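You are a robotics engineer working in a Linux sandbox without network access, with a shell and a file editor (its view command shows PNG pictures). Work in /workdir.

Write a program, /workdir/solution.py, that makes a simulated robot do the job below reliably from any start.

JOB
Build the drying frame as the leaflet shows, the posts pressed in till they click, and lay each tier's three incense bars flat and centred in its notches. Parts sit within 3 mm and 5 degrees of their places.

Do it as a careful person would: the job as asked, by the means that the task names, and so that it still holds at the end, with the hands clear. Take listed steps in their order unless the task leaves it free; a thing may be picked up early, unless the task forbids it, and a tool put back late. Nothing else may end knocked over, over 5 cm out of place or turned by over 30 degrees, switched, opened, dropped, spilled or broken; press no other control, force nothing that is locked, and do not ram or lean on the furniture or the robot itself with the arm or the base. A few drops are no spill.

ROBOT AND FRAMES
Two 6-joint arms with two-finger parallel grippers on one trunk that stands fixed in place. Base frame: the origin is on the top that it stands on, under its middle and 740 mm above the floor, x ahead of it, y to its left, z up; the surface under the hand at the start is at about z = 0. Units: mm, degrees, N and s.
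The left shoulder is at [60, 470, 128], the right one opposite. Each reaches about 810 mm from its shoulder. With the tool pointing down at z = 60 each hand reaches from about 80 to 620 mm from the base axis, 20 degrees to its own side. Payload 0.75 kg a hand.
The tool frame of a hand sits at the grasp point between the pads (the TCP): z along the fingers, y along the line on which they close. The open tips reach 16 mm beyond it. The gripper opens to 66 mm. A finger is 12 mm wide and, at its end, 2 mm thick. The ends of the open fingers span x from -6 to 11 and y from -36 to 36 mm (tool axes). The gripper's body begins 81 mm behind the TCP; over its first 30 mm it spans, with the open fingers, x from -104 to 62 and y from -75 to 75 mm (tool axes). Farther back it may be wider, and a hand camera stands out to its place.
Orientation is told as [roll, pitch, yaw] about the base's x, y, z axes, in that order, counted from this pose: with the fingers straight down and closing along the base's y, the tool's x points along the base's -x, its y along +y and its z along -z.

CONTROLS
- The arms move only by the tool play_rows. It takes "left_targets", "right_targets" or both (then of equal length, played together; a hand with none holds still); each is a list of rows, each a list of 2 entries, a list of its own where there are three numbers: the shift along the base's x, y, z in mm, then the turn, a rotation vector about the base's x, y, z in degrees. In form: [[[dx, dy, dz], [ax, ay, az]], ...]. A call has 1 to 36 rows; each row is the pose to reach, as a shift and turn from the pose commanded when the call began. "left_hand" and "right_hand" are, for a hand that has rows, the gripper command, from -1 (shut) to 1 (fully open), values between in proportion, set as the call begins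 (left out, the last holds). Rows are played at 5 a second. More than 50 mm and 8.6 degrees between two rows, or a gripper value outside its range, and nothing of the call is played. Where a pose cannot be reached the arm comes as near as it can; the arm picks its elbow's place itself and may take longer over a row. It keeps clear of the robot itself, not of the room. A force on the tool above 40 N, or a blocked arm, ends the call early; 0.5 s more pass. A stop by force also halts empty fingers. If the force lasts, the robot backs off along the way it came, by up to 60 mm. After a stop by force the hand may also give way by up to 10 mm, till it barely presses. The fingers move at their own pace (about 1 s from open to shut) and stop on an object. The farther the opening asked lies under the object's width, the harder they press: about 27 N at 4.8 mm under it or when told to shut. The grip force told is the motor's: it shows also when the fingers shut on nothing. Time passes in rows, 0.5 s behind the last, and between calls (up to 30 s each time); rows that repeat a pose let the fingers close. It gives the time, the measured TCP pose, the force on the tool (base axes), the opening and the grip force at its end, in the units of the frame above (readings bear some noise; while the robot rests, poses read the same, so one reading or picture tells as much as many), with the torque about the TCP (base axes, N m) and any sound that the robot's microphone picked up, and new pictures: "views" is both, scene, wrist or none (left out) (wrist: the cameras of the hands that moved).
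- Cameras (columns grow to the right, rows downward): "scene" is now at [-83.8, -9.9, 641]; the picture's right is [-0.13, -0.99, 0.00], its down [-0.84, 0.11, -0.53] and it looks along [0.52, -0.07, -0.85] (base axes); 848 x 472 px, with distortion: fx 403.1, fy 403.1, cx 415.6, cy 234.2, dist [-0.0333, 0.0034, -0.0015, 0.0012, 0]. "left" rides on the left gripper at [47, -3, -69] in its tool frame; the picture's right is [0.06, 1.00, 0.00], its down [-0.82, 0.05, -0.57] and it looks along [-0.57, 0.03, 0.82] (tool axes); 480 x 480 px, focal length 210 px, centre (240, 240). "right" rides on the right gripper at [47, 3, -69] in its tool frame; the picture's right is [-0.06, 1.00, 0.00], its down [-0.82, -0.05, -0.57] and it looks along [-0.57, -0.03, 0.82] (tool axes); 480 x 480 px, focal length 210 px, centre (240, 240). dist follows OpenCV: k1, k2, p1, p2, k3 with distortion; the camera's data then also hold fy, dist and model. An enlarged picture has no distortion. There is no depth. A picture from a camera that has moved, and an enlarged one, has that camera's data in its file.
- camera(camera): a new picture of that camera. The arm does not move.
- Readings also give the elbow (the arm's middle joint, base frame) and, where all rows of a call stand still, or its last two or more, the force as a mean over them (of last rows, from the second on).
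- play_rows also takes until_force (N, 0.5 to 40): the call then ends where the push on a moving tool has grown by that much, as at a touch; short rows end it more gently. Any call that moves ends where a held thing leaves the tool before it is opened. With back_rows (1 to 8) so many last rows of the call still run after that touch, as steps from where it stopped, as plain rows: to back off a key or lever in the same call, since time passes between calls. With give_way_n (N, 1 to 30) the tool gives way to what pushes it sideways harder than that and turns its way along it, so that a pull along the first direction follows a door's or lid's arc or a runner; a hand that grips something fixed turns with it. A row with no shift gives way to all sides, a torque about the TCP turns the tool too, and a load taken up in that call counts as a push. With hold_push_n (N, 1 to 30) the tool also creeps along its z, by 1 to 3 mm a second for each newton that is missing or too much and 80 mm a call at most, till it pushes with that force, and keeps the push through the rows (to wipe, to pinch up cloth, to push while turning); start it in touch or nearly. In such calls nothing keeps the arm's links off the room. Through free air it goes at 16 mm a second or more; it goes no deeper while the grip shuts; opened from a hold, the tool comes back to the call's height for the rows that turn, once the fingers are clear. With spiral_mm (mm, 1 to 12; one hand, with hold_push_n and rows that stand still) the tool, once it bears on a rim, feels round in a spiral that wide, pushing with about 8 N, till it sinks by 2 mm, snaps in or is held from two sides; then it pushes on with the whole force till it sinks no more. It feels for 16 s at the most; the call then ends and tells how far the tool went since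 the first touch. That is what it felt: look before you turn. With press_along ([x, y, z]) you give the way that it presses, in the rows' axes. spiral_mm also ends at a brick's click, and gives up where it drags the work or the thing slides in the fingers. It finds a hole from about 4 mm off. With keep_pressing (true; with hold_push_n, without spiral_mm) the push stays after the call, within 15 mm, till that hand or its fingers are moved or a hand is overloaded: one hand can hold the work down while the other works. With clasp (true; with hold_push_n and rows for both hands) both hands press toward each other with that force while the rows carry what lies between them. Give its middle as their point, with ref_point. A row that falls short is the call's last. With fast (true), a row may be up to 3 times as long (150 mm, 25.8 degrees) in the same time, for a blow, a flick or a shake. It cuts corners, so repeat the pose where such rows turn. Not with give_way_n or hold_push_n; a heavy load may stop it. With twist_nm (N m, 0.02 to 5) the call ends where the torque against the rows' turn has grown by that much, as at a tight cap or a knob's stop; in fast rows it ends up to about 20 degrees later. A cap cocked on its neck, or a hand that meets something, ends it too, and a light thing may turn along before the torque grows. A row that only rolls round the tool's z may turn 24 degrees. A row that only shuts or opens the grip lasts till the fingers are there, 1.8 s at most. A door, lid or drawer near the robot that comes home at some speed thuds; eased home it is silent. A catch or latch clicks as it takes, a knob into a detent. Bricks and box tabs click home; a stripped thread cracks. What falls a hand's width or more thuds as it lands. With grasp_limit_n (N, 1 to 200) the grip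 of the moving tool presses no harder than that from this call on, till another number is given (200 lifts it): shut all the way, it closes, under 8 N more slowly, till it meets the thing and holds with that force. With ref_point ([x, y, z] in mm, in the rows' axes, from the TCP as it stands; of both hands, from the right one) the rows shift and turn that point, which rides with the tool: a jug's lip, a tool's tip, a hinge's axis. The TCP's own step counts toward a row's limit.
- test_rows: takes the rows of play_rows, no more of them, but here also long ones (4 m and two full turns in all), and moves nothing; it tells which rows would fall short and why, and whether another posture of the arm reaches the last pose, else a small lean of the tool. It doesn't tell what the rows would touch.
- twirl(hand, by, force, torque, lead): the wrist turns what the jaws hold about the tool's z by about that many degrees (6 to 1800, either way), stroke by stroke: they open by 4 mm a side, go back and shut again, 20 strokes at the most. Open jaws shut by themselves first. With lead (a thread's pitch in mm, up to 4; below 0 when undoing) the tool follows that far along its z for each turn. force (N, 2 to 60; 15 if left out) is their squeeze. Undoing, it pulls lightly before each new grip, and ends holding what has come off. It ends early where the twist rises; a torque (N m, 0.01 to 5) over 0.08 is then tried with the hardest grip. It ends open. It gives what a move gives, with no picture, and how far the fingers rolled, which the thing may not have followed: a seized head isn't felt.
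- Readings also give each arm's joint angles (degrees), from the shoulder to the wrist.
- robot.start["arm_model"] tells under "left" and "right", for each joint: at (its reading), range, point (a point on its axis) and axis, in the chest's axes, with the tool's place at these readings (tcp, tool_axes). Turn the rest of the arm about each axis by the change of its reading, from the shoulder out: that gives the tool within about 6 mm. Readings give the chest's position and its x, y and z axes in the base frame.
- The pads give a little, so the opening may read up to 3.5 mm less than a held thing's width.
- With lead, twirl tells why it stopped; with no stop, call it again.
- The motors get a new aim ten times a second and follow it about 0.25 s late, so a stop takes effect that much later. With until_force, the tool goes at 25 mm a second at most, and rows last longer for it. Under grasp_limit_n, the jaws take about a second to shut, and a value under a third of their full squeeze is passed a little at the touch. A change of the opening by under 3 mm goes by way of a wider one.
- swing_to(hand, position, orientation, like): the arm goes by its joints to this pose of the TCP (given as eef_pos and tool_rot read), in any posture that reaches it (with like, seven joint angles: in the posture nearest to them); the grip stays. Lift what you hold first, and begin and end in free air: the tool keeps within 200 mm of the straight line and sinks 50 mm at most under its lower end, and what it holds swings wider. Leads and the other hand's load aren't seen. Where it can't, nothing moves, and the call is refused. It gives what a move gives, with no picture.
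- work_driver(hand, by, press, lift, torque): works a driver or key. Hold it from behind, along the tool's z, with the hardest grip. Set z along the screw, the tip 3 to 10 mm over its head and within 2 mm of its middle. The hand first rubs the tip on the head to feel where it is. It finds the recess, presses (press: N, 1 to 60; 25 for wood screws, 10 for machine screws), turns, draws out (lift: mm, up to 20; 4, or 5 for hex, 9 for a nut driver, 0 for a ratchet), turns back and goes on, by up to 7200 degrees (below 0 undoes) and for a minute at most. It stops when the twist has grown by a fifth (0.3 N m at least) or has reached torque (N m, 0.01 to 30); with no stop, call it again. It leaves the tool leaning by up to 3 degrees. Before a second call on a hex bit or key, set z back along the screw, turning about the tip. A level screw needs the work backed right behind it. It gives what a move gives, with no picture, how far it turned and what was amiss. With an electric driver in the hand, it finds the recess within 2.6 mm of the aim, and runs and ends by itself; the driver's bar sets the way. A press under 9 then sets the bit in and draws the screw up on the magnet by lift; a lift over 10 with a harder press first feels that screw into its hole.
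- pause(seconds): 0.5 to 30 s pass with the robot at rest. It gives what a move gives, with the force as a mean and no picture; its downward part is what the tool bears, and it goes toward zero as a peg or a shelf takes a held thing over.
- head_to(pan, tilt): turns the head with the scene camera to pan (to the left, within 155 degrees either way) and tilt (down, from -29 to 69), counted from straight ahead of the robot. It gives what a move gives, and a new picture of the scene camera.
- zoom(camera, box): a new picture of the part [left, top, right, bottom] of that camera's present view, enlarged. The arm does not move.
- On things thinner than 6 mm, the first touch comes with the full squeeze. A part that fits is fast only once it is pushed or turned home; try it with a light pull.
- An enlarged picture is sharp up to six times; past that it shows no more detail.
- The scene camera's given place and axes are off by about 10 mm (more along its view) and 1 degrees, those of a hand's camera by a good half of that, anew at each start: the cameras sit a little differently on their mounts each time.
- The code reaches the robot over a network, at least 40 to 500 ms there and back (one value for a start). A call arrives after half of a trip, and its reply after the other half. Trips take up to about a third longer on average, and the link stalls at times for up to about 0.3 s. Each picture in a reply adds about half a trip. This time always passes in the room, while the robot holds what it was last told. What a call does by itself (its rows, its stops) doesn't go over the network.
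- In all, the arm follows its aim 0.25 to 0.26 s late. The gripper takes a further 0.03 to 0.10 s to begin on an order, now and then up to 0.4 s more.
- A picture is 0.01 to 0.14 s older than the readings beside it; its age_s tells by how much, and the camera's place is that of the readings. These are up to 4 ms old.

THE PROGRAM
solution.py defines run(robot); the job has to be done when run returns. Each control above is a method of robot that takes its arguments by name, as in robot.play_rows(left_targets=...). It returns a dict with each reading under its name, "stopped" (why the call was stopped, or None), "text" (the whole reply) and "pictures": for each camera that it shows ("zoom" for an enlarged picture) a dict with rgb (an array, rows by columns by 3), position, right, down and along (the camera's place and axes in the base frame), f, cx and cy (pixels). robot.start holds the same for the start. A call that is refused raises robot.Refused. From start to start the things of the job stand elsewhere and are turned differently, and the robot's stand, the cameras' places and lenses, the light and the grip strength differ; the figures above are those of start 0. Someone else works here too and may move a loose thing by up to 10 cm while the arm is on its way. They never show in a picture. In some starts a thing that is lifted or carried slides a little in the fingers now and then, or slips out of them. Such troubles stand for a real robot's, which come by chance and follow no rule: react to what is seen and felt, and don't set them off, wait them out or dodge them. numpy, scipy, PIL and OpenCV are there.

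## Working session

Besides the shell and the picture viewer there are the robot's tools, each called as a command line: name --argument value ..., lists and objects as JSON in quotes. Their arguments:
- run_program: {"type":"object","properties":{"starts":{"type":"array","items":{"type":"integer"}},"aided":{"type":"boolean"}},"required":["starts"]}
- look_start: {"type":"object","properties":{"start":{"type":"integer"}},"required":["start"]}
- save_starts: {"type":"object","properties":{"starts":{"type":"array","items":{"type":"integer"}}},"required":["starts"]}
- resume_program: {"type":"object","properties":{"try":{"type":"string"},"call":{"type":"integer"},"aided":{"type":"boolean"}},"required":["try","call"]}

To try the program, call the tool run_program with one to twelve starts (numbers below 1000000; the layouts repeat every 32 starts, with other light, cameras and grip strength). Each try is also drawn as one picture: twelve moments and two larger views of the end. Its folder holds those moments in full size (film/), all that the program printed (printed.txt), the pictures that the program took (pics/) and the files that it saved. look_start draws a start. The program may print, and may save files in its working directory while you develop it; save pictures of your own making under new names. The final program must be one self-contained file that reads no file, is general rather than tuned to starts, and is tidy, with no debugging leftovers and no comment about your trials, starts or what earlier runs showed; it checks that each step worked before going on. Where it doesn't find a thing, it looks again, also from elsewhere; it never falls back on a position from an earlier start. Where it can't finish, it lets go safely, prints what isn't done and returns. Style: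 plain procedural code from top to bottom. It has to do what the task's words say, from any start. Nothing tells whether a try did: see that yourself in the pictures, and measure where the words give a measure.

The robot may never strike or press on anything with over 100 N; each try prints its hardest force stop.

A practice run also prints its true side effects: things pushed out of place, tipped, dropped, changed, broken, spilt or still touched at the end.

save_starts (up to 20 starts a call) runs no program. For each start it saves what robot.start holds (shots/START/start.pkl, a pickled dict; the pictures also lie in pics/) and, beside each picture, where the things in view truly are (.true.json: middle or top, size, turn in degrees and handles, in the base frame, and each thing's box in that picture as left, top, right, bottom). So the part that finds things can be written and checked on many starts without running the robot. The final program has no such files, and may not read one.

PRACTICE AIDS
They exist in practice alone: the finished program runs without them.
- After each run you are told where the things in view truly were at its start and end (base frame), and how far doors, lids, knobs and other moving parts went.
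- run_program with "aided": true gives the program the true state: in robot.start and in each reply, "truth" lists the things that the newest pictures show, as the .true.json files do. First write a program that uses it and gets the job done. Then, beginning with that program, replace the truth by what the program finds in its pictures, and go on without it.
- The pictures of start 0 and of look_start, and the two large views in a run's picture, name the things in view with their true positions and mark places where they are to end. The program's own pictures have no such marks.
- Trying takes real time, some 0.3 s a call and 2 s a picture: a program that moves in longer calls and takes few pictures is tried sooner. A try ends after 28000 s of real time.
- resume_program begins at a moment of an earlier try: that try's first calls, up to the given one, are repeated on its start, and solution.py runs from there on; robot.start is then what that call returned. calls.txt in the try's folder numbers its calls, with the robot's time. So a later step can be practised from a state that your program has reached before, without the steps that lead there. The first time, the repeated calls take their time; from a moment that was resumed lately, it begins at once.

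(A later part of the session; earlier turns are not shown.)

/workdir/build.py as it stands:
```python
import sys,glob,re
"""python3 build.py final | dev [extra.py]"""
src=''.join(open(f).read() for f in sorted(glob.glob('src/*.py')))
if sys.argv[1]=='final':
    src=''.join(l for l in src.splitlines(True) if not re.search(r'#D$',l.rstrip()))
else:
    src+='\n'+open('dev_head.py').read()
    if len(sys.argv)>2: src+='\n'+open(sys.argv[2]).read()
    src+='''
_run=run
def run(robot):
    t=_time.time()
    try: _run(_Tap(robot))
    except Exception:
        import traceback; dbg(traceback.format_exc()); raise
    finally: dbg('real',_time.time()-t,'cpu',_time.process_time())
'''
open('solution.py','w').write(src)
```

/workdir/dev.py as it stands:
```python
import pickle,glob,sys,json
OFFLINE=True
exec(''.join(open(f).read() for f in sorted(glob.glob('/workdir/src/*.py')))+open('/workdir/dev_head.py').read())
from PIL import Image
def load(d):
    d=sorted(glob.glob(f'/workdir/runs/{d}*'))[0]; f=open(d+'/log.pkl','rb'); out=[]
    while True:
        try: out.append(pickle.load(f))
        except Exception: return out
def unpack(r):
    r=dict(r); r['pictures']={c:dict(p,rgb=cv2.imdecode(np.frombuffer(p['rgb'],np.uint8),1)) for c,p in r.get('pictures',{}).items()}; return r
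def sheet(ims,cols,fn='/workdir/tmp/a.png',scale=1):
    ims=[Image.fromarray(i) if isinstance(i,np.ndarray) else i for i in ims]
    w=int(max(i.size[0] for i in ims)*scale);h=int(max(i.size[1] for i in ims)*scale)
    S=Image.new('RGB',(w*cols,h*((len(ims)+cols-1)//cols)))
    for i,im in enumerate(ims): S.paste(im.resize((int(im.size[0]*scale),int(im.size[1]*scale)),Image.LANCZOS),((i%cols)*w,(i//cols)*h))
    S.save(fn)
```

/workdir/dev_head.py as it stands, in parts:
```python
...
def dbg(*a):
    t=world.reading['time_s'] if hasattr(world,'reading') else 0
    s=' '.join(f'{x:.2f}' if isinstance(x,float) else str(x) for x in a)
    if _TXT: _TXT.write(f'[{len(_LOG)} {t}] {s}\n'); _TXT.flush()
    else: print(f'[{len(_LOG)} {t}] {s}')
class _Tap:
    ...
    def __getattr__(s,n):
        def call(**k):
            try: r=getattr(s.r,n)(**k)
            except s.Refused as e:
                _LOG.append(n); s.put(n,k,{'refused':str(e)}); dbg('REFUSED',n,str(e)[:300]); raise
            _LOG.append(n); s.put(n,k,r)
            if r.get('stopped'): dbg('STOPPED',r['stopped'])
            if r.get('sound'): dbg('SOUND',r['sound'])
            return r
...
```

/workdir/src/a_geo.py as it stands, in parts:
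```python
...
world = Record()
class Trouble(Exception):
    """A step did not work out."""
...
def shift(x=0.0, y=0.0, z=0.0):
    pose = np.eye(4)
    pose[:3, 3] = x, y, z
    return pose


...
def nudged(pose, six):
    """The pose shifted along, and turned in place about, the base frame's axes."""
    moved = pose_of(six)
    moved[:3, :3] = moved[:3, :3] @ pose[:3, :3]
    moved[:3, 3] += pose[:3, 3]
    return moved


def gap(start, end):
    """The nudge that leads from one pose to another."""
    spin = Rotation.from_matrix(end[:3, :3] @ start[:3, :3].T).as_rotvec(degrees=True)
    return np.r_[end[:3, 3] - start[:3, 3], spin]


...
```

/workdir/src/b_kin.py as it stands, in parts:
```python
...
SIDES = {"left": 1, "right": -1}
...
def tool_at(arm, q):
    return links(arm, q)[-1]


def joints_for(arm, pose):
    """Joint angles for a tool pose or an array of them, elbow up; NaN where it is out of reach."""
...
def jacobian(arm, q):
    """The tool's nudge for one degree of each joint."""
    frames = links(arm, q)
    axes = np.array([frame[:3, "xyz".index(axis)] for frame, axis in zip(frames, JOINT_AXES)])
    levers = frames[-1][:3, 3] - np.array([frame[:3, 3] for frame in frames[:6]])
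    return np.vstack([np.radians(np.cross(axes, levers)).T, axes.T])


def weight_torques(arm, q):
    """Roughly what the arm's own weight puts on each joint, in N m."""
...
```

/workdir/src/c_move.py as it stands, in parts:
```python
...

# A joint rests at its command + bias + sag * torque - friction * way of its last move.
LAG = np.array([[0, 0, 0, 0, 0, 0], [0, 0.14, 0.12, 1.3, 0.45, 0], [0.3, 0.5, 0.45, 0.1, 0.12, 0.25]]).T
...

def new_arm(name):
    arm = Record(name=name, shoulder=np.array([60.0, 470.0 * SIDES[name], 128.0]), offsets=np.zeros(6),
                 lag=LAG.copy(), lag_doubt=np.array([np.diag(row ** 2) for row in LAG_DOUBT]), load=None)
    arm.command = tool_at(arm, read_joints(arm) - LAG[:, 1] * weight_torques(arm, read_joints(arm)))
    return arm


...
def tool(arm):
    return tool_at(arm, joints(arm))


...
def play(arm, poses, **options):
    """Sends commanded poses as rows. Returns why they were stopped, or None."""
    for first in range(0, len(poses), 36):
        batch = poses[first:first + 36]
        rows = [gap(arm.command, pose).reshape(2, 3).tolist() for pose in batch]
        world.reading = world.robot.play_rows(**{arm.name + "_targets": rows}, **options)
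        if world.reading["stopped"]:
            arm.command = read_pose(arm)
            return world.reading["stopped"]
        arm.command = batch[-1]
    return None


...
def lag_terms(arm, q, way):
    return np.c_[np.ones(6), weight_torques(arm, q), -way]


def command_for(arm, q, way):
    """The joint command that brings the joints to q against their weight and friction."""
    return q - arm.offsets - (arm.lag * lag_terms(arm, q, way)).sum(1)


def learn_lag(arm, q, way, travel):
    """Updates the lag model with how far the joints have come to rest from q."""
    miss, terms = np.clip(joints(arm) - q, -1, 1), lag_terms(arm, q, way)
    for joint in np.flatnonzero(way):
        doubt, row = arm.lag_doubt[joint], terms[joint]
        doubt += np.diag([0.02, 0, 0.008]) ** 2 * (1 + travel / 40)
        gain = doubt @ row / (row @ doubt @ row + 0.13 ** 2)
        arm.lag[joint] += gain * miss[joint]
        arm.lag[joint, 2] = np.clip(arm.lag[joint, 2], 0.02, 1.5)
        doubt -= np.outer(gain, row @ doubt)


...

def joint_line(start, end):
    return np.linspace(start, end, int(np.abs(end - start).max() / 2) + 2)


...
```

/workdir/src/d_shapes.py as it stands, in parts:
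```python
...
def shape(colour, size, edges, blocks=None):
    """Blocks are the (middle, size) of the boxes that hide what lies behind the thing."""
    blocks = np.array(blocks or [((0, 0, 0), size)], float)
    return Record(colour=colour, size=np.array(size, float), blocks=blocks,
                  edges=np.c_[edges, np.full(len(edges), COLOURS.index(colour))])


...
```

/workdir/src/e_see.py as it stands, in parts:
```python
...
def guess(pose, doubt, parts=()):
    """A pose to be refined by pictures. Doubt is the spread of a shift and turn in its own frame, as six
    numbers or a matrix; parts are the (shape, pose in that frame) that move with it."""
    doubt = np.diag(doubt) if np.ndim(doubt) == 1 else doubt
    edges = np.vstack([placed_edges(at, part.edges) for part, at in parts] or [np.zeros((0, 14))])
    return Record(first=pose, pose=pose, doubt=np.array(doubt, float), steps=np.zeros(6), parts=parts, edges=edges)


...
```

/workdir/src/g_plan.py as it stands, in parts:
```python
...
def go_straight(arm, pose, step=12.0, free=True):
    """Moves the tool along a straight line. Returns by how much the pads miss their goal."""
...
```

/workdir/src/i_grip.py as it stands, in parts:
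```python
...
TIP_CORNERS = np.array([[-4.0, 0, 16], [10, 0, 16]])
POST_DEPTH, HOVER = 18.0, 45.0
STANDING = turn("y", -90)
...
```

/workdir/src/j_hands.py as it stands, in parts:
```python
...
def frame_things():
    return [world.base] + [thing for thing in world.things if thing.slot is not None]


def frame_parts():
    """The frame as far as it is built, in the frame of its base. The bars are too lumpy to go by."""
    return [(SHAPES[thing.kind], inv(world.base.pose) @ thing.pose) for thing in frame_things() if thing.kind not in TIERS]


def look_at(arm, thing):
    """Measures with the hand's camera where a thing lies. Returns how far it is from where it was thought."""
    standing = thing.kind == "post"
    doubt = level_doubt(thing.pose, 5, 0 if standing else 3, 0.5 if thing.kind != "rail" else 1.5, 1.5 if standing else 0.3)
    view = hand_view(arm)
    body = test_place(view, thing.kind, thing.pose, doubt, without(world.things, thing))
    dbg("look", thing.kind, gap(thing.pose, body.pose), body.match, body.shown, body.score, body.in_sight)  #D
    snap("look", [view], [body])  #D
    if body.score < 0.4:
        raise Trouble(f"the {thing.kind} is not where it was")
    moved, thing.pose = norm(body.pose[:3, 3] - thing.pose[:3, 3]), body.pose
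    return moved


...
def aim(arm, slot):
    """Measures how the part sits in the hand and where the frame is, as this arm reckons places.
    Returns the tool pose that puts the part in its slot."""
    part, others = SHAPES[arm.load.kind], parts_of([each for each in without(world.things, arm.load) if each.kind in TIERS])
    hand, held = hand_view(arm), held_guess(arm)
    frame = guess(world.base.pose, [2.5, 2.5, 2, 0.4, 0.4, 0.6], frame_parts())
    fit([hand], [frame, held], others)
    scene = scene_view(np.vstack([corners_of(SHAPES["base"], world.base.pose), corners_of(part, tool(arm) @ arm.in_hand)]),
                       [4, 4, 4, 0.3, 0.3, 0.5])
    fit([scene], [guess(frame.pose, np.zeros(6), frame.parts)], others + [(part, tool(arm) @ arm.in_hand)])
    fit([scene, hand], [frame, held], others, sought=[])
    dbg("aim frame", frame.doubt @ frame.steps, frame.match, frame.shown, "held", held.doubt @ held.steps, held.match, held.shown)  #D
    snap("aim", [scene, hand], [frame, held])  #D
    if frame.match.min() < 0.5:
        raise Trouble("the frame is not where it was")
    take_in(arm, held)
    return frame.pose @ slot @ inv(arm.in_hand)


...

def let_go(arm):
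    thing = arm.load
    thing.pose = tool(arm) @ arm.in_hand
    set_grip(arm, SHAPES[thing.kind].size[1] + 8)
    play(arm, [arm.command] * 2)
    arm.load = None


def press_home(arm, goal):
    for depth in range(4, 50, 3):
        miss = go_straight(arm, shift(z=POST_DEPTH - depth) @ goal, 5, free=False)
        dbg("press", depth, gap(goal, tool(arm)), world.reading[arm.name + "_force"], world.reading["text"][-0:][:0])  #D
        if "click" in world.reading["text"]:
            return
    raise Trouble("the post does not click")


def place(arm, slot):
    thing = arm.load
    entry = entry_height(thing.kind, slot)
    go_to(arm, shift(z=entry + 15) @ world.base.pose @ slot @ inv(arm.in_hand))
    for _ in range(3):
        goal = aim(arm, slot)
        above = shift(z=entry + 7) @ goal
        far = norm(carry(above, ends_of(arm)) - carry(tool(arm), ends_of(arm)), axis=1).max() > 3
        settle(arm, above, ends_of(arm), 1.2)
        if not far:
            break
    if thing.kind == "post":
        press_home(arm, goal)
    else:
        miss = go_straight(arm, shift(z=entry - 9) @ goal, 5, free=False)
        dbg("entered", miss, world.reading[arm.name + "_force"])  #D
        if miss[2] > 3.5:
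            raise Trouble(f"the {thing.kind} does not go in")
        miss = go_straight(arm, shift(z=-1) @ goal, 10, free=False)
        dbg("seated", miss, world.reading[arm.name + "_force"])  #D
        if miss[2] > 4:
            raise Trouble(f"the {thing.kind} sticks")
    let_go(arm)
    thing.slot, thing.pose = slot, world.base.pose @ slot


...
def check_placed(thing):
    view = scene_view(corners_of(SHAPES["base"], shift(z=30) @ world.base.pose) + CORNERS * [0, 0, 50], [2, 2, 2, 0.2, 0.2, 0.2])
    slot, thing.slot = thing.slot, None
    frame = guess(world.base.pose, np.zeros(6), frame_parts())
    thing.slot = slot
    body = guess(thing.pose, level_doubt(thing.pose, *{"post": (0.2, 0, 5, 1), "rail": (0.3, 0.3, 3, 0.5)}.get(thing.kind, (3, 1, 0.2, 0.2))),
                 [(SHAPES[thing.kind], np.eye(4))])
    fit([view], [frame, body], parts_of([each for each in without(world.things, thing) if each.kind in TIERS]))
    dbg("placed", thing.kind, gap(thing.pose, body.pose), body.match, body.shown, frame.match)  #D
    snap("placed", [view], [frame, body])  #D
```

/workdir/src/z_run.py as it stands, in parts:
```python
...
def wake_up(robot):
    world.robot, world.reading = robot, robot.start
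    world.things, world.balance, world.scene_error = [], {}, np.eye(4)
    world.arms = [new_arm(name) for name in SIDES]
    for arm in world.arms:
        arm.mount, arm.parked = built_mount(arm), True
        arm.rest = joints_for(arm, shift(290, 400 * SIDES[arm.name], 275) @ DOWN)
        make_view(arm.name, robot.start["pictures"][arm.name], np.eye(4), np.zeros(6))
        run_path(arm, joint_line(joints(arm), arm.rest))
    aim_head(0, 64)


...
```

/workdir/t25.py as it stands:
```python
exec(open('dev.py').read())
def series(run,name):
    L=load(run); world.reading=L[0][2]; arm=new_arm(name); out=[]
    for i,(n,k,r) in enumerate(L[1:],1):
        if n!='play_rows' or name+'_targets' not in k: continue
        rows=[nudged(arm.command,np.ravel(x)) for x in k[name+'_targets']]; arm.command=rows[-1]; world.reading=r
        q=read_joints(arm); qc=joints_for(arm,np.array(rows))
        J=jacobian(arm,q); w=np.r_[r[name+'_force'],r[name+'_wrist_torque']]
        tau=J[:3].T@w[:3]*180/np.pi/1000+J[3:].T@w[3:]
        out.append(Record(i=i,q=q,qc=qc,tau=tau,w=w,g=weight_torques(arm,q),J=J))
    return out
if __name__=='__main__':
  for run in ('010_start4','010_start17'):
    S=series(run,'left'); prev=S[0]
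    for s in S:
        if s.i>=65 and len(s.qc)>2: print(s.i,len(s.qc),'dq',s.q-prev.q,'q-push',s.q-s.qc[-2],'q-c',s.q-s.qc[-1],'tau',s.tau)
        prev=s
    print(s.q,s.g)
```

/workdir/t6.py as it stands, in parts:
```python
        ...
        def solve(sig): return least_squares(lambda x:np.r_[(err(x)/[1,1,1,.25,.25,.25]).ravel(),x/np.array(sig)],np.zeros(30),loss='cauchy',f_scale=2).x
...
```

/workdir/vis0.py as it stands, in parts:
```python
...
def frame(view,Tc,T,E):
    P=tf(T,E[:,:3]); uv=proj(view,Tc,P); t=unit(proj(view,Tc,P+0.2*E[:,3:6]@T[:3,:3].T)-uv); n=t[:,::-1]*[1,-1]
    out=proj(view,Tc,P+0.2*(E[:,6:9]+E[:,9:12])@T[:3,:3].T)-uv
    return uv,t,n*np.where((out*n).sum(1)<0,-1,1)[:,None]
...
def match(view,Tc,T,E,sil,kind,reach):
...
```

```bash
cd /workdir && cut -d']' -f2 runs/012_start4/dbg.txt | tr -s ' ' | paste - - 
```

```text
 yaw 0 [ 0.4 -0.2 -3.5 0.2 0.3 -0. 	 yaw 1 [ 1.3 1.2 -2.4 0.2 0.1 0.1
 yaw 2 [ 0.4 0. -1.9 0.1 0.3 -0. 	 yaw 3 [ 0.3 0.7 -2. 0.1 0.1 0.1
 yaw 4 [ 0.5 0.6 -1.9 0.2 0.3 -0. 	 yaw 5 [ 0.2 0.7 -1.5 0.2 0.3 0.1
 yaw 6 [ 0.4 0.8 -2.1 0.1 0.3 -0.1	 yaw 7 [ 0.7 1. -2.1 0.1 0.2 -0. 
 yaw 8 [ 0.6 1.3 -3.3 0.29 0.5 -0.1 	 yaw 9 [ 2.6 1.8 -1.7 0.2 0.2 -0.1
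 yaw 10 [ 0.8 1.3 -2.1 0.2 0.2 -0.1	 yaw 11 [ 0.8 1.1 -2.6 0.29 0.41 -0.1 
 yaw 12 [ 1.2 0.8 -2.3 0.09 0.3 -0.2 	 yaw 13 [-0.1 1.9 -2.3 0.09 0.3 -0. 
 yaw 14 [ 0.3 1.4 -1.5 0.09 0.3 0.2 	 yaw 15 [-0.1 1.3 -2.4 0.29 0.31 -0.3 
 yaw 16 [ 0.6 0.7 -2.1 0.29 0.41 -0.2 	 yaw 17 [ 0.7 0.4 -2.1 0.19 0.21 -0. 
 yaw 18 [ 0.5 0.2 -2.2 0.19 0.21 -0. 	 yaw 19 [ 1.3 1.1 -2.3 0.2 0.11 0.2 
 yaw 20 [ 1.2 0.7 -2.3 0.29 0.31 -0.2 	 yaw 21 [ 0.6 1.3 -2. 0.2 0.11 -0.1 
 yaw 22 [ 0.5 1.3 -2. 0.1 0.1 0.1	 yaw 23 [ 0.3 1.8 -3.1 0.09 0.2 0.1 
 yaw 24 [-0.5 0.8 -3. 0.28 0.51 -0.1 	 yaw 25 [ 0.6 1.3 -2.5 0.19 0.21 -0.1 
 yaw 26 [-0.2 1.1 -3.2 0.39 0.32 0.1 	 yaw 27 [ 1.4 0. -2.5 0.19 0.21 0.1 
 yaw 28 [ 0.3 1.1 -2.1 0.18 0.41 0.1 	 yaw 29 [ 1. 1.3 -1.6 0.18 0.31 -0.1 
 yaw 30 [-0.2 1.8 -2.6 0.18 0.31 0.1 	 yaw 31 [ 1.6 0.4 -2.2 0.09 0.11 -0.2 
 roll 0 [ 0.7 0.9 -1.4 0.2 0.4 0.1	 roll 1 [-0.7 1.6 -2.2 0.3 0.2 -0.2
 roll 2 [ 0.4 1.5 -1.2 0.2 0.1 0.1	 roll 3 [ 0.6 2. -1.2 0.1 0.2 0.1
 roll 4 [ 0.2 0.8 -2.5 0.2 0.4 -0. 	 roll 5 [ 1.2 1.3 -1.2 0.3 0.1 -0.1
 roll 6 [ 0.9 1.5 -1.7 0.1 0.1 0.1	 roll 7 [ 0.9 1.2 -2.7 0.3 0.4 -0.1
 roll 8 [ 0.5 1.3 -2.5 0.2 0.1 0.1	 roll 9 [ 0.1 0.7 -3.5 0.3 0.5 -0. 
 roll 10 [ 1.9 0.6 -1.2 0.1 0.3 0.1	 roll 11 [ 0.3 0.2 -2.3 0.1 0.3 0.1
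 roll 12 [ 0.8 1.7 -2. -0. 0.2 0.1	 roll 13 [ 0.6 1.5 -2.1 0.1 0.3 -0. 
 roll 14 [ 0.3 2. -1.5 0.1 0.3 -0.1	 roll 15 [ 0.3 1.3 -1.3 -0. 0.2 0.1
 roll 16 [ 0.4 1.2 -1.9 0.1 0.4 0.1	 roll 17 [ 0.7 1.8 -1.8 0.2 0.2 -0.1
 roll 18 [ 1.4 0.6 -1.8 -0. 0.2 -0. 	 roll 19 [ 0.2 0.9 -1.8 0.1 0. 0.2
 roll 20 [ 1.4 0.6 -2.3 -0. 0.2 0.2	 roll 21 [ 0.9 0.3 -2.2 -0. 0.2 0.1
 roll 22 [ 0. 0.9 -2.6 0.2 0.3 -0.3	 roll 23 [ 0.2 1.2 -2.1 0.3 0.3 -0. 
 gen 0 [-0.7 0.2 -2.5 0.09 0.46 0.07	 gen 1 [ 0.4 1.1 -1.5 0.14 0.25 -0.27
 gen 2 [ 0.3 1.3 -2.9 0.34 0.16 -0.03	 gen 3 [-0.4 0.8 -2.4 0.28 0.23 -0.03
 gen 4 [-0.9 -0.1 -2. 0.01 0.27 -0.02	 gen 5 [ 0.3 0.7 -2.2 0.15 0.39 0.07
 gen 6 [ 0.2 0.8 -1.5 0.27 0.1 -0.07	 gen 7 [ 0.3 0.5 -1.9 0.07 0.19 -0.22
 gen 8 [-0.9 0.3 -3. 0.15 0.52 0.01	 gen 9 [ 0.4 0.6 -2.3 0.27 0.1 0.13
 gen 10 [ 0.9 0.7 -1.1 0.28 0.37 -0.09	 gen 11 [ 0.4 0.3 -1.7 0.34 0.16 -0.03
 gen 12 [ 0.1 0.7 -2.3 0.28 0.37 0.01	 gen 13 [ 0.1 0.4 -1.6 0.2 0.18 -0.17
 gen 14 [-0.8 1.4 -2.6 0.41 0.49 0.1 	 gen 15 [ 0.5 0.5 -1.6 0.14 0.12 0.08
 gen 16 [ 0. 0.5 -1.5 0.27 0.24 0.07	 gen 17 [-0.2 1.2 -1.9 0.27 0.38 0.01
 gen 18 [ 0.7 1.1 -1.1 0.14 0.26 -0.17	 gen 19 [ 0.3 1.9 -2.1 0.2 0.32 -0.03
 gen 20 [ 0.2 1.1 -2.5 0.07 0.2 -0.22	 gen 21 [ 0.6 0.3 -1.6 0.2 0.45 -0.09
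 gen 22 [ 1.3 0.4 -1.9 0.13 0.26 -0.07	 gen 23 [-0.6 0.7 -3.4 0.13 0.53 0.01
 gen 24 [ 0.3 0.8 -1.5 0.27 0.11 0.13	 gen 25 [ 0. 0.7 -2.2 0.07 0.2 -0.22
 gen 26 [-0.2 0.5 -2.1 0.27 0.51 -0.05	 gen 27 [ 1.1 0.2 -3. 0.27 0.25 -0.03
 gen 28 [ 1. 0.3 -3. 0.2 0.32 -0.13	 gen 29 [-0.1 0.6 -1.2 0.26 0.38 0.11
 gen 30 [ 0.5 1.3 -1.9 0.2 0.32 -0.03	 gen 31 [ 0.8 1.1 -2.1 0.27 0.11 -0.27
 gen 32 [ 0.9 0.8 -2.1 0.2 0.19 -0.17	 gen 33 [ 0.8 0.4 -0.9 0.2 0.32 -0.23
 gen 34 [ 0.5 1.2 -1.8 0.13 0.26 -0.07	 gen 35 [ 0.1 1.1 -1.9 0.2 0.19 -0.07
 gen 36 [-0.3 0.3 -2.8 0.19 0.59 0.05	 gen 37 [-0.8 1.4 -2.7 0.26 0.25 -0.03
 gen 38 [ 0.3 1.2 -1.8 0.13 0.26 -0.07	 gen 39 [ 0.6 1.4 -2.3 0.33 0.18 0.07
 real 216.65 cpu 1.97	
```

```bash
cd /workdir && cat > t27.py <<'E'
exec(open('t25.py').read().split("if __name__")[0])
for run in ('009_start4','009_start13','009_start7','009_start19','010_start4','010_start13','010_start17'):
  for name in SIDES:
    S=[s for s in series(run,name) if s.i<73]; o=[]
    for j in range(6):
        X=[];Y=[]
        for p,s in zip(S,S[1:]):
            if len(s.qc)<6: continue
            way=np.sign(s.qc[-2,j]-s.qc[-1,j])
            if abs(s.q[j]-p.q[j])<0.5 or way==0: continue
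            X.append([1,s.g[j],-way,-way*abs(s.g[j])]);Y.append(s.q[j]-s.qc[-2,j])
        X=np.array(X);Y=np.array(Y)
        if j in(1,2):
            c=np.linalg.solve(X.T@X+1e-3*np.eye(4),X.T@Y); o.append(f'j{j+1} {c} {np.std(X@c-Y):.2f}')
        else:
            X=X[:,[0,2]] if j in (0,5) else X[:,:3]; c=np.linalg.solve(X.T@X+1e-3*np.eye(X.shape[1]),X.T@Y); o.append(f'j{j+1} {c}')
    print(run[4:],name[0],*o)
E
python3 t27.py | tr -s ' '
```

```text
start4 l j1 [-0.03 0.35] j2 [0.1 0.16 0.43 0.03] 0.15 j3 [-1.68 0.58 -2.42 0.74] 0.22 j4 [0.05 0.3 0.23] j5 [ 0.14 -0.03 0.07] j6 [-0.2 0.44]
start4 r j1 [0.06 0.38] j2 [0.42 0.09 0.2 0.07] 0.07 j3 [ 0.53 0.04 -0.41 0.21] 0.16 j4 [-0.14 -0.2 0.47] j5 [-0.12 0.04 0.07] j6 [0.16 0.25]
start13 l j1 [-0.09 0.3 ] j2 [ 0.63 0.09 -0.15 0.11] 0.12 j3 [-1.64 0.56 -4.04 1.17] 0.26 j4 [-0.2 -0.01 0.32] j5 [ 0.15 -0.68 -0.09] j6 [-0.14 0.06]
start13 r j1 [-0.05 0.36] j2 [ 0.14 0.17 -0.21 0.15] 0.11 j3 [ 2.94 -0.66 -0.34 0.18] 0.20 j4 [0.1 0.51 0.11] j5 [0.01 1.63 0.12] j6 [0.31 0.55]
start7 l j1 [0.01 0.32] j2 [0.1 0.17 0.41 0.01] 0.18 j3 [-6.66 1.93 -7.9 2.2 ] 0.21 j4 [-0.02 0.55 0.11] j5 [ 0.31 -0.18 -0.06] j6 [-0.09 0.55]
start7 r j1 [0.07 0.25] j2 [0.24 0.12 0.44 0.04] 0.09 j3 [ 3.22 -0.72 -0.27 0.2 ] 0.23 j4 [-0.1 -1.04 0.65] j5 [-0.13 1.52 -0.06] j6 [0.17 0.31]
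start19 l j1 [-0.15 0.29] j2 [ 0.69 0.04 -0.13 0.08] 0.14 j3 [ 0.04 0.09 -2.06 0.65] 0.33 j4 [-0.03 0.59 0.06] j5 [ 0.14 0.38 -0.01] j6 [-0.04 0.11]
start19 r j1 [-0.02 0.38] j2 [-0.17 0.22 -0.09 0.15] 0.05 j3 [ 0.98 -0.07 -1.58 0.55] 0.23 j4 [-0.03 0.25 0.13] j5 [ 0.4 -1.62 0.31] j6 [0.25 0.67]
start4 l j1 [-0.11 0.34] j2 [0.13 0.15 0.54 0. ] 0.21 j3 [-0.47 0.24 -0.85 0.32] 0.31 j4 [-0.13 -0. 0.29] j5 [0.12 0.26 0.07] j6 [-0.32 0.62]
start4 r j1 [0.09 0.34] j2 [0.28 0.11 0.44 0.02] 0.10 j3 [-0.12 0.22 -0.09 0.1 ] 0.15 j4 [-0.2 -0.18 0.51] j5 [-0.11 -0.05 0.05] j6 [0.33 0.07]
start13 l j1 [-0.18 0.23] j2 [0.33 0.12 0.04 0.09] 0.16 j3 [-0.34 0.21 0.17 0.07] 0.37 j4 [-0.32 -0.27 0.41] j5 [ 0.21 -0.32 -0.07] j6 [-0.31 0.23]
start13 r j1 [-0.04 0.34] j2 [-0. 0.2 -0.22 0.15] 0.09 j3 [-1.5 0.61 -2.79 0.87] 0.20 j4 [0.08 0.49 0.2 ] j5 [0.06 0.83 0.1 ] j6 [0.25 0.62]
start17 l j1 [0.05 0.22] j2 [0.37 0.11 0.33 0.03] 0.16 j3 [ 0.29 0.07 -0.23 0.14] 0.22 j4 [0.05 0.78 0.11] j5 [0.06 0.33 0.1 ] j6 [-0.41 0.53]
start17 r j1 [0.1 0.33] j2 [-0.21 0.21 0.27 0.08] 0.06 j3 [ 4.71 -1.09 -3.47 1.05] 0.14 j4 [-0.01 0.75 0.17] j5 [-0.37 1.44 0.05] j6 [0.06 0.28]
```

```bash
cd /workdir && cat > e2.py <<'E'
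def run(robot):
    def show(r): dbg(' | '.join(l for l in r['text'].split('\n') if not l.startswith(('right','chest','head','left joints','left_elbow'))))
    show(robot.pause(seconds=0.5))
    for f in (8,15,22,30,30):
        r=robot.play_rows(left_targets=[[[0,0,0],[0,0,0]]]*12,hold_push_n=f,press_along=[0,0,-1]); show(r)
    show(robot.pause(seconds=0.5))
    show(robot.play_rows(left_targets=[[[0,0,0],[0,0,0]]]*3))
E
python3 build.py dev e2.py
```

```text
(no output)
```

resume_program --try "010_start4" --call 79

```text
start 4: the program ran to its end; ended at 236 s after 8 calls; force stops 0; side effects: dryer post2 is still touched; dryer base is still touched; picture: runs/013_start4/film.png
truly, at the start (base frame, mm): drying frame base middle [416.0, -33.0, 12.0], turned -87.0 degrees; notched rail middle [419.0, 108.0, 14.0], turned 0.0 degrees; notched rail middle [381.0, -186.0, 14.0], turned -2.0 degrees; fresh pine bar middle [65.0, 154.0, 6.0], turned -58.0 degrees; fresh pine bar middle [223.0, 164.0, 6.0], turned -73.0 degrees; fresh pine bar middle [289.0, 149.0, 6.0], turned -91.0 degrees; notched rail middle [410.0, 152.0, 14.0], turned 0.0 degrees; notched rail middle [110.0, -178.0, 14.0], turned 66.0 degrees; fresh rose bar middle [155.0, 7.0, 6.0], turned -83.0 degrees; fresh rose bar middle [245.0, -54.0, 6.0], turned -91.0 degrees; fresh rose bar middle [276.0, -32.0, 6.0], turned -90.0 degrees; notched rail middle [416.0, 208.0, 14.0], turned 178.0 degrees; notched rail middle [414.0, -274.0, 14.0], turned -172.0 degrees; fresh sandalwood bar middle [193.0, -267.0, 6.0], turned -102.0 degrees; fresh sandalwood bar middle [294.0, -352.0, 6.0], turned -82.0 degrees; fresh sandalwood bar middle [473.0, -387.0, 6.0], turned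 -177.0 degrees
truly, at the end (base frame, mm): drying frame base middle [422.0, -38.0, 12.0], turned -88.0 degrees; notched rail middle [419.0, 108.0, 14.0], turned 0.0 degrees; notched rail middle [381.0, -186.0, 14.0], turned -2.0 degrees; fresh pine bar middle [65.0, 154.0, 6.0], turned -58.0 degrees; fresh pine bar middle [223.0, 164.0, 6.0], turned -73.0 degrees; fresh pine bar middle [289.0, 149.0, 6.0], turned -91.0 degrees; notched rail middle [410.0, 152.0, 14.0], turned 0.0 degrees; notched rail middle [110.0, -178.0, 14.0], turned 66.0 degrees; fresh rose bar middle [155.0, 7.0, 6.0], turned -83.0 degrees; fresh rose bar middle [245.0, -54.0, 6.0], turned -91.0 degrees; fresh rose bar middle [276.0, -32.0, 6.0], turned -90.0 degrees; notched rail middle [416.0, 208.0, 14.0], turned 178.0 degrees; notched rail middle [414.0, -274.0, 14.0], turned -172.0 degrees; fresh sandalwood bar middle [193.0, -267.0, 6.0], turned -102.0 degrees; fresh sandalwood bar middle [294.0, -352.0, 6.0], turned -82.0 degrees; fresh sandalwood bar middle [473.0, -387.0, 6.0], turned -177.0 degrees
```

```bash
cd /workdir && ls runs | tail -2; cat runs/013*/dbg.txt | sed 's/left_//g'
```

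```text
012_start4
013_start4
[1 0] time_s: 218.1 | eef_pos: [479.4, -76.6, 103.2] | tool_rot: [-1.5, 44.1, 105.2] | force: [-0.4, 0.8, 1.0] | mean force: [-0.69, 1.26, 0.36] | wrist_torque: [-0.04, -0.05, 0.02] | width: 10.4 | finger_force: 25.1 | joint angles: [47.6, 48.0, 0.0, 49.2, 24.9, 44.3, 141.5]
[2 0] time_s: 221.1 | eef_pos: [480.8, -79.1, 101.7] | tool_rot: [-1.9, 45.8, 105.1] | force: [-0.9, 2.1, 8.2] | mean force: [-0.33, 0.96, 6.08] | wrist_torque: [0.01, 0.03, -0.05] | width: 10.4 | finger_force: 24.7 | joint angles: [47.6, 47.9, 0.0, 50.6, 26.8, 41.7, 139.7] | heard: snap
[3 0] time_s: 224.2 | eef_pos: [482.3, -81.0, 101.2] | tool_rot: [-2.6, 47.4, 104.8] | force: [-3.0, 4.7, 13.3] | mean force: [-2.28, 2.89, 11.88] | wrist_torque: [-0.04, 0.15, -0.05] | width: 10.4 | finger_force: 25.0 | joint angles: [47.6, 47.6, 0.0, 52.1, 28.6, 39.0, 137.8]
[4 0] time_s: 227.2 | eef_pos: [485.5, -85.4, 99.3] | tool_rot: [-3.7, 49.8, 104.2] | force: [-4.7, 5.8, 20.7] | mean force: [-4.13, 4.85, 17.86] | wrist_torque: [-0.2, 0.16, -0.06] | width: 10.5 | finger_force: 24.5 | joint angles: [47.6, 47.7, 0.0, 53.4, 31.4, 35.5, 134.9]
[5 0] time_s: 230.3 | eef_pos: [485.2, -86.8, 37.8] | tool_rot: [-3.4, 48.7, 104.4] | force: [2.3, -1.6, 24.5] | mean force: [-1.21, 0.77, 18.32] | wrist_torque: [3.92, 1.72, 0.4] | width: 10.3 | finger_force: 24.8 | joint angles: [47.7, 52.7, 0.0, 55.4, 36.0, 30.5, 129.1]
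[6 0] time_s: 233.3 | eef_pos: [485.1, -86.7, 38.0] | tool_rot: [-3.1, 48.9, 104.6] | force: [-0.4, -1.1, 28.7] | mean force: [-1.43, 0.52, 30.24] | wrist_torque: [4.65, 2.11, 0.36] | width: 10.3 | finger_force: 24.6 | joint angles: [47.7, 52.7, 0.0, 55.4, 36.5, 30.5, 128.7]
[7 0] time_s: 234.5 | eef_pos: [485.1, -86.7, 38.1] | tool_rot: [-3.1, 48.9, 104.6] | force: [0.3, -0.7, 29.1] | mean force: [0.18, -1.33, 28.76] | wrist_torque: [4.65, 2.1, 0.34] | width: 10.3 | finger_force: 25.6 | joint angles: [47.7, 52.7, 0.0, 55.5, 36.5, 30.5, 128.7]
[8 0] time_s: 235.8 | eef_pos: [485.1, -86.7, 38.1] | tool_rot: [-3.2, 48.9, 104.5] | force: [-0.6, -2.1, 28.8] | mean force: [-0.14, -1.48, 28.95] | wrist_torque: [4.62, 2.07, 0.34] | width: 10.3 | finger_force: 25.1 | joint angles: [47.7, 52.7, 0.0, 55.5, 36.5, 30.5, 128.7]
[8 0] real 21.25 cpu 1.32
```

```bash
cd /workdir && cat > t28.py <<'E'
exec(open('dev.py').read())
for run in sys.argv[1:]:
    for i,(n,k,r) in enumerate(load(run)):
        if 'heard' in r.get('text',''): print(run,i,[l for l in r['text'].split('\n') if 'heard' in l],repr(r.get('heard')))
E
python3 t28.py 010_start4 010_start17 013_start4
```

```text
010_start4 81 ['heard: snap'] 'snap'
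010_start17 77 ['heard: snap'] 'snap'
013_start4 2 ['heard: snap'] 'snap'
```

```bash
cd /workdir && python3 - <<'E'
p='src/c_move.py'; s=open(p).read()
a=s.index("# A joint rests"); b=s.index("def new_arm")
s=s[:a]+'''# A joint rests at its command + bias + sag * torque - (friction + drag * |torque|) * way of its last move.
LAG = np.array([[0, 0.2, 0, 0, 0, 0], [0, 0.14, 0.15, 0.3, 0.3, 0], [0.3, 0.18, 0.1, 0.2, 0.08, 0.35],
                [0, 0.07, 0.08, 0, 0, 0]]).T
LAG_DOUBT = np.array([[0.2, 0.4, 0.5, 0.25, 0.25, 0.3], [0.01, 0.05, 0.05, 0.3, 0.3, 0.01],
                      [0.08, 0.2, 0.15, 0.1, 0.08, 0.15], [0, 0.03, 0.03, 0, 0, 0]]).T
STIFFNESS = np.radians([260, 260, 260, 60, 80, 40])


'''+s[b:]
s=s.replace('''    return np.c_[np.ones(6), weight_torques(arm, q), -way]''','''    torques = weight_torques(arm, q)
    return np.c_[np.ones(6), torques, -way, -way * np.abs(torques)]''')
s=s.replace("np.diag([0.02, 0, 0.008])","np.diag([0.02, 0, 0.008, 0])").replace("0.13 ** 2","0.18 ** 2")
s=s.replace("        arm.lag[joint, 2] = np.clip(arm.lag[joint, 2], 0.02, 1.5)\n","        arm.lag[joint, 2:] = arm.lag[joint, 2:].clip(0, 1)\n")
s=s.replace('''        if world.reading["stopped"]:
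            arm.command''','''        world.snapped |= "snap" in str(world.reading.get("heard"))
        if world.reading["stopped"]:
            arm.command''')
s=s.replace('''def joint_line''','''def push_down(arm, pose, force):
    """Bears down at a tool pose with about that force, and with none sideways."""
    q = joints_for(arm, pose)
    bend = -force * np.degrees(jacobian(arm, q)[2]) / 1000 / STIFFNESS
    command = tool_at(arm, command_for(arm, q, np.clip(bend / 0.2, -1, 1)) + bend)
    return play(arm, [nudged(arm.command, gap(arm.command, command) * min(part, 1)) for part in np.arange(1, 7) / 3])


def joint_line''')
open(p,'w').write(s)
p='src/j_hands.py'; s=open(p).read()
a=s.index("def press_home"); b=s.index("def place")
s=s[:a]+'''def press_home(arm, goal):
    """Presses the held post into its hole, ever harder, till it clicks."""
    for force in (3, 5, 7, 10, 13, 16):
        if not world.snapped:
            push_down(arm, goal, force)
            dbg("press", force, gap(goal, tool(arm)), world.reading[arm.name + "_force"], world.snapped)  #D
    push_down(arm, tool(arm), 0)
    if not world.snapped:
        raise Trouble("the post does not click")


'''+s[b:]
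a=s.index('''    if thing.kind == "post":
        press_home'''); b=s.index("    let_go(arm)\n    thing.slot")
s=s[:a]+'''    world.snapped = False
    miss = go_straight(arm, shift(z=entry - 9) @ goal, 5, free=False)
    dbg("entered", miss, world.reading[arm.name + "_force"])  #D
    if miss[2] > 6:
        raise Trouble(f"the {thing.kind} does not go in")
    miss = go_straight(arm, shift(z=-1) @ goal, 10, free=False)
    dbg("seated", miss, world.reading[arm.name + "_force"], world.snapped)  #D
    if thing.kind == "post":
        press_home(arm, goal)
    elif miss[2] > 5:
        raise Trouble(f"the {thing.kind} sticks")
'''+s[b:]
s=s.replace("frame.match.min() < 0.5","frame.match[0] < 0.5")
s=s.replace('''    frame = guess(world.base.pose, np.zeros(6), frame_parts())
    thing.slot = slot''','''    frame = guess(world.base.pose, [3, 3, 0, 0, 0, 1], frame_parts())
    thing.slot = slot''').replace("[0, 0, 50], [2, 2, 2, 0.2, 0.2, 0.2])","[0, 0, 50])")
s=s.replace('''    dbg("placed", thing.kind, gap(thing.pose, body.pose), body.match, body.shown, frame.match)  #D
''','''    move_frame(frame.pose)
    dbg("placed", thing.kind, gap(thing.pose, body.pose), body.match, body.shown, "frame", frame.doubt @ frame.steps, frame.match)  #D
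''').replace('''def look_at''','''def move_frame(pose):
    world.base.pose = pose
    for thing in frame_things()[1:]:
        thing.pose = pose @ thing.slot


def look_at''').replace("(0.2, 0, 5, 1)","(2, 0, 3, 1)").replace("(0.3, 0.3, 3, 0.5)","(1, 0.5, 3, 0.5)")
open(p,'w').write(s)
E
sed -i 's/POST_DEPTH, HOVER = 18.0/POST_DEPTH, HOVER = 14.0/' src/i_grip.py
sed -i 's/world.things, world.balance, world.scene_error = \[\], {}, np.eye(4)/world.things, world.balance, world.scene_error, world.snapped = [], {}, np.eye(4), False/' src/z_run.py
sed -i "s/if r.get('sound'): dbg('SOUND',r\['sound'\])/if r.get('heard'): dbg('SOUND',r['heard'])/" dev_head.py
python3 build.py dev
```

```text
(no output)
```

run_program --starts '[4,13,17]'

```text
start 4: the program crashed; ended at 156 s after 52 calls; force stops 0; side effects: none; picture: runs/014_start4/film.png
truly, at the start (base frame, mm): drying frame base middle [416.0, -33.0, 12.0], turned -87.0 degrees; notched rail middle [419.0, 108.0, 14.0], turned 0.0 degrees; notched rail middle [381.0, -186.0, 14.0], turned -2.0 degrees; fresh pine bar middle [65.0, 154.0, 6.0], turned -58.0 degrees; fresh pine bar middle [223.0, 164.0, 6.0], turned -73.0 degrees; fresh pine bar middle [289.0, 149.0, 6.0], turned -91.0 degrees; notched rail middle [410.0, 152.0, 14.0], turned 0.0 degrees; notched rail middle [110.0, -178.0, 14.0], turned 66.0 degrees; fresh rose bar middle [155.0, 7.0, 6.0], turned -83.0 degrees; fresh rose bar middle [245.0, -54.0, 6.0], turned -91.0 degrees; fresh rose bar middle [276.0, -32.0, 6.0], turned -90.0 degrees; notched rail middle [416.0, 208.0, 14.0], turned 178.0 degrees; notched rail middle [414.0, -274.0, 14.0], turned -172.0 degrees; fresh sandalwood bar middle [193.0, -267.0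, 6.0], turned -102.0 degrees; fresh sandalwood bar middle [294.0, -352.0, 6.0], turned -82.0 degrees; fresh sandalwood bar middle [473.0, -387.0, 6.0], turned -177.0 degrees
truly, at the end (base frame, mm): drying frame base middle [416.0, -33.0, 12.0], turned -87.0 degrees; notched rail middle [419.0, 108.0, 14.0], turned 0.0 degrees; notched rail middle [381.0, -186.0, 14.0], turned -2.0 degrees; fresh pine bar middle [65.0, 154.0, 6.0], turned -58.0 degrees; fresh pine bar middle [223.0, 164.0, 6.0], turned -73.0 degrees; fresh pine bar middle [289.0, 149.0, 6.0], turned -91.0 degrees; notched rail middle [410.0, 152.0, 14.0], turned 0.0 degrees; notched rail middle [110.0, -178.0, 14.0], turned 66.0 degrees; fresh rose bar middle [155.0, 7.0, 6.0], turned -83.0 degrees; fresh rose bar middle [245.0, -54.0, 6.0], turned -91.0 degrees; fresh rose bar middle [276.0, -32.0, 6.0], turned -90.0 degrees; notched rail middle [416.0, 208.0, 14.0], turned 178.0 degrees; notched rail middle [414.0, -274.0, 14.0], turned -172.0 degrees; fresh sandalwood bar middle [193.0, -267.0, 6.0], turned -102.0 degrees; fresh sandalwood bar middle [294.0, -352.0, 6.0], turned -82.0 degrees; fresh sandalwood bar middle [473.0, -387.0, 6.0], turned -177.0 degrees
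Traceback (most recent call last):
  File "solution.py", line 1469, in run
    try: _run(_Tap(robot))
         ~~~~^^^^^^^^^^^^^
  File "solution.py", line 1415, in run
    fill("post", 0)
    ~~~~^^^^^^^^^^^
  File "solution.py", line 1398, in fill
    plan = plan_move([thing for thing in things_of(kind) if thing.slot is None], slots[:1] if kind == "post" else slots)
  File "solution.py", line 1175, in plan_move
    grips, _ = grips_for(things[0].kind)
                         ~~~~~~^^^
IndexError: list index out of range

start 13: the program crashed; ended at 1081 s after 453 calls; force stops 0; side effects: dryer rail1 is still touched; picture: runs/014_start13/film.png
truly, at the start (base frame, mm): drying frame base middle [432.0, -72.0, 12.0], turned -90.0 degrees; notched rail middle [567.0, 273.0, 14.0], turned -68.0 degrees; notched rail middle [459.0, -393.0, 14.0], turned -13.0 degrees; fresh pine bar middle [431.0, 81.0, 6.0], turned 8.0 degrees; fresh pine bar middle [181.0, 156.0, 6.0], turned -103.0 degrees; fresh pine bar middle [424.0, 367.0, 6.0], turned 163.0 degrees; notched rail middle [353.0, 148.0, 14.0], turned 4.0 degrees; notched rail middle [432.0, -222.0, 14.0], turned -8.0 degrees; fresh rose bar middle [192.0, -74.0, 6.0], turned -91.0 degrees; fresh rose bar middle [119.0, -135.0, 6.0], turned 101.0 degrees; fresh rose bar middle [302.0, -19.0, 6.0], turned -94.0 degrees; notched rail middle [396.0, 209.0, 14.0], turned 0.0 degrees; notched rail middle [421.0, -297.0, 14.0], turned 167.0 degrees; fresh sandalwood bar middle [252.0, -374.0, 6.0], turned 89.0 degrees; fresh sandalwood bar middle [255.0, -47.0, 6.0], turned -84.0 degrees; fresh sandalwood bar middle [314.0, -288.0, 6.0], turned -95.0 degrees
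truly, at the end (base frame, mm): drying frame base middle [432.0, -72.0, 12.0], turned -90.0 degrees; notched rail middle [433.0, -13.0, 128.0], turned 0.0 degrees; notched rail middle [432.0, -12.0, 38.0], turned 180.0 degrees; fresh pine bar middle [397.0, -70.0, 45.0], turned -90.0 degrees; fresh pine bar middle [432.0, -77.0, 45.0], turned 89.0 degrees; fresh pine bar middle [466.0, -73.0, 45.0], turned -90.0 degrees; notched rail middle [433.0, -13.0, 66.0], turned 0.0 degrees; notched rail middle [432.0, -132.0, 66.0], turned 180.0 degrees; fresh rose bar middle [432.0, -67.0, 73.0], turned 90.0 degrees; fresh rose bar middle [398.0, -71.0, 73.0], turned 90.0 degrees; fresh rose bar middle [466.0, -73.0, 73.0], turned -90.0 degrees; notched rail middle [396.0, 209.0, 14.0], turned 0.0 degrees; notched rail middle [432.0, -132.0, 38.0], turned 180.0 degrees; fresh sandalwood bar middle [252.0, -374.0, 6.0], turned 89.0 degrees; fresh sandalwood bar middle [255.0, -47.0, 6.0], turned -84.0 degrees; fresh sandalwood bar middle [314.0, -288.0, 6.0], turned -95.0 degrees
Traceback (most recent call last):
  File "solution.py", line 1469, in run
    try: _run(_Tap(robot))
         ~~~~^^^^^^^^^^^^^
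  File "solution.py", line 1417, in run
    fill("rail", tier)
    ~~~~^^^^^^^^^^^^^^
  File "solution.py", line 1402, in fill
    place(plan.arm, plan.goal)
    ~~~~~^^^^^^^^^^^^^^^^^^^^^
  File "solution.py", line 1325, in place
    raise Trouble(f"the {thing.kind} does not go in")
<run_path>.Trouble: the rail does not go in

start 17: the program crashed; ended at 1126 s after 464 calls; force stops 0; side effects: dryer rail2 is still touched; picture: runs/014_start17/film.png
truly, at the start (base frame, mm): drying frame base middle [379.0, 2.0, 12.0], turned -88.0 degrees; notched rail middle [254.0, 137.0, 14.0], turned -174.0 degrees; notched rail middle [375.0, -136.0, 14.0], turned 2.0 degrees; fresh pine bar middle [85.0, 152.0, 6.0], turned -93.0 degrees; fresh pine bar middle [371.0, 234.0, 6.0], turned -20.0 degrees; fresh pine bar middle [146.0, 215.0, 6.0], turned -84.0 degrees; notched rail middle [16.0, 172.0, 14.0], turned 71.0 degrees; notched rail middle [358.0, -211.0, 14.0], turned 2.0 degrees; fresh rose bar middle [137.0, 30.0, 6.0], turned -85.0 degrees; fresh rose bar middle [188.0, -15.0, 6.0], turned -88.0 degrees; fresh rose bar middle [238.0, 21.0, 6.0], turned -97.0 degrees; notched rail middle [295.0, 451.0, 14.0], turned 1.0 degrees; notched rail middle [349.0, -333.0, 14.0], turned -55.0 degrees; fresh sandalwood bar middle [0.0, -136.0, 6.0], turned -50.0 degrees; fresh sandalwood bar middle [152.0, -208.0, 6.0], turned -101.0 degrees; fresh sandalwood bar middle [222.0, -190.0, 6.0], turned -90.0 degrees
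truly, at the end (base frame, mm): drying frame base middle [378.0, 3.0, 12.0], turned -88.0 degrees; notched rail middle [376.0, 63.0, 94.0], turned -178.0 degrees; notched rail middle [382.0, -55.0, 129.0], turned -178.0 degrees; fresh pine bar middle [344.0, 2.0, 45.0], turned -88.0 degrees; fresh pine bar middle [378.0, 3.0, 45.0], turned -88.0 degrees; fresh pine bar middle [412.0, 4.0, 45.0], turned 92.0 degrees; notched rail middle [376.0, 63.0, 66.0], turned -178.0 degrees; notched rail middle [380.0, -57.0, 38.0], turned -178.0 degrees; fresh rose bar middle [412.0, 5.0, 73.0], turned 92.0 degrees; fresh rose bar middle [379.0, 4.0, 73.0], turned 92.0 degrees; fresh rose bar middle [345.0, 3.0, 73.0], turned 92.0 degrees; notched rail middle [376.0, 63.0, 38.0], turned -178.0 degrees; notched rail middle [381.0, -56.0, 66.0], turned 2.0 degrees; fresh sandalwood bar middle [0.0, -136.0, 6.0], turned -50.0 degrees; fresh sandalwood bar middle [152.0, -208.0, 6.0], turned -101.0 degrees; fresh sandalwood bar middle [222.0, -190.0, 6.0], turned -90.0 degrees
Traceback (most recent call last):
  File "solution.py", line 1469, in run
    try: _run(_Tap(robot))
         ~~~~^^^^^^^^^^^^^
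  File "solution.py", line 1417, in run
    fill("rail", tier)
    ~~~~^^^^^^^^^^^^^^
  File "solution.py", line 1402, in fill
    place(plan.arm, plan.goal)
    ~~~~~^^^^^^^^^^^^^^^^^^^^^
  File "solution.py", line 1325, in place
    raise Trouble(f"the {thing.kind} does not go in")
<run_path>.Trouble: the rail does not go in
```

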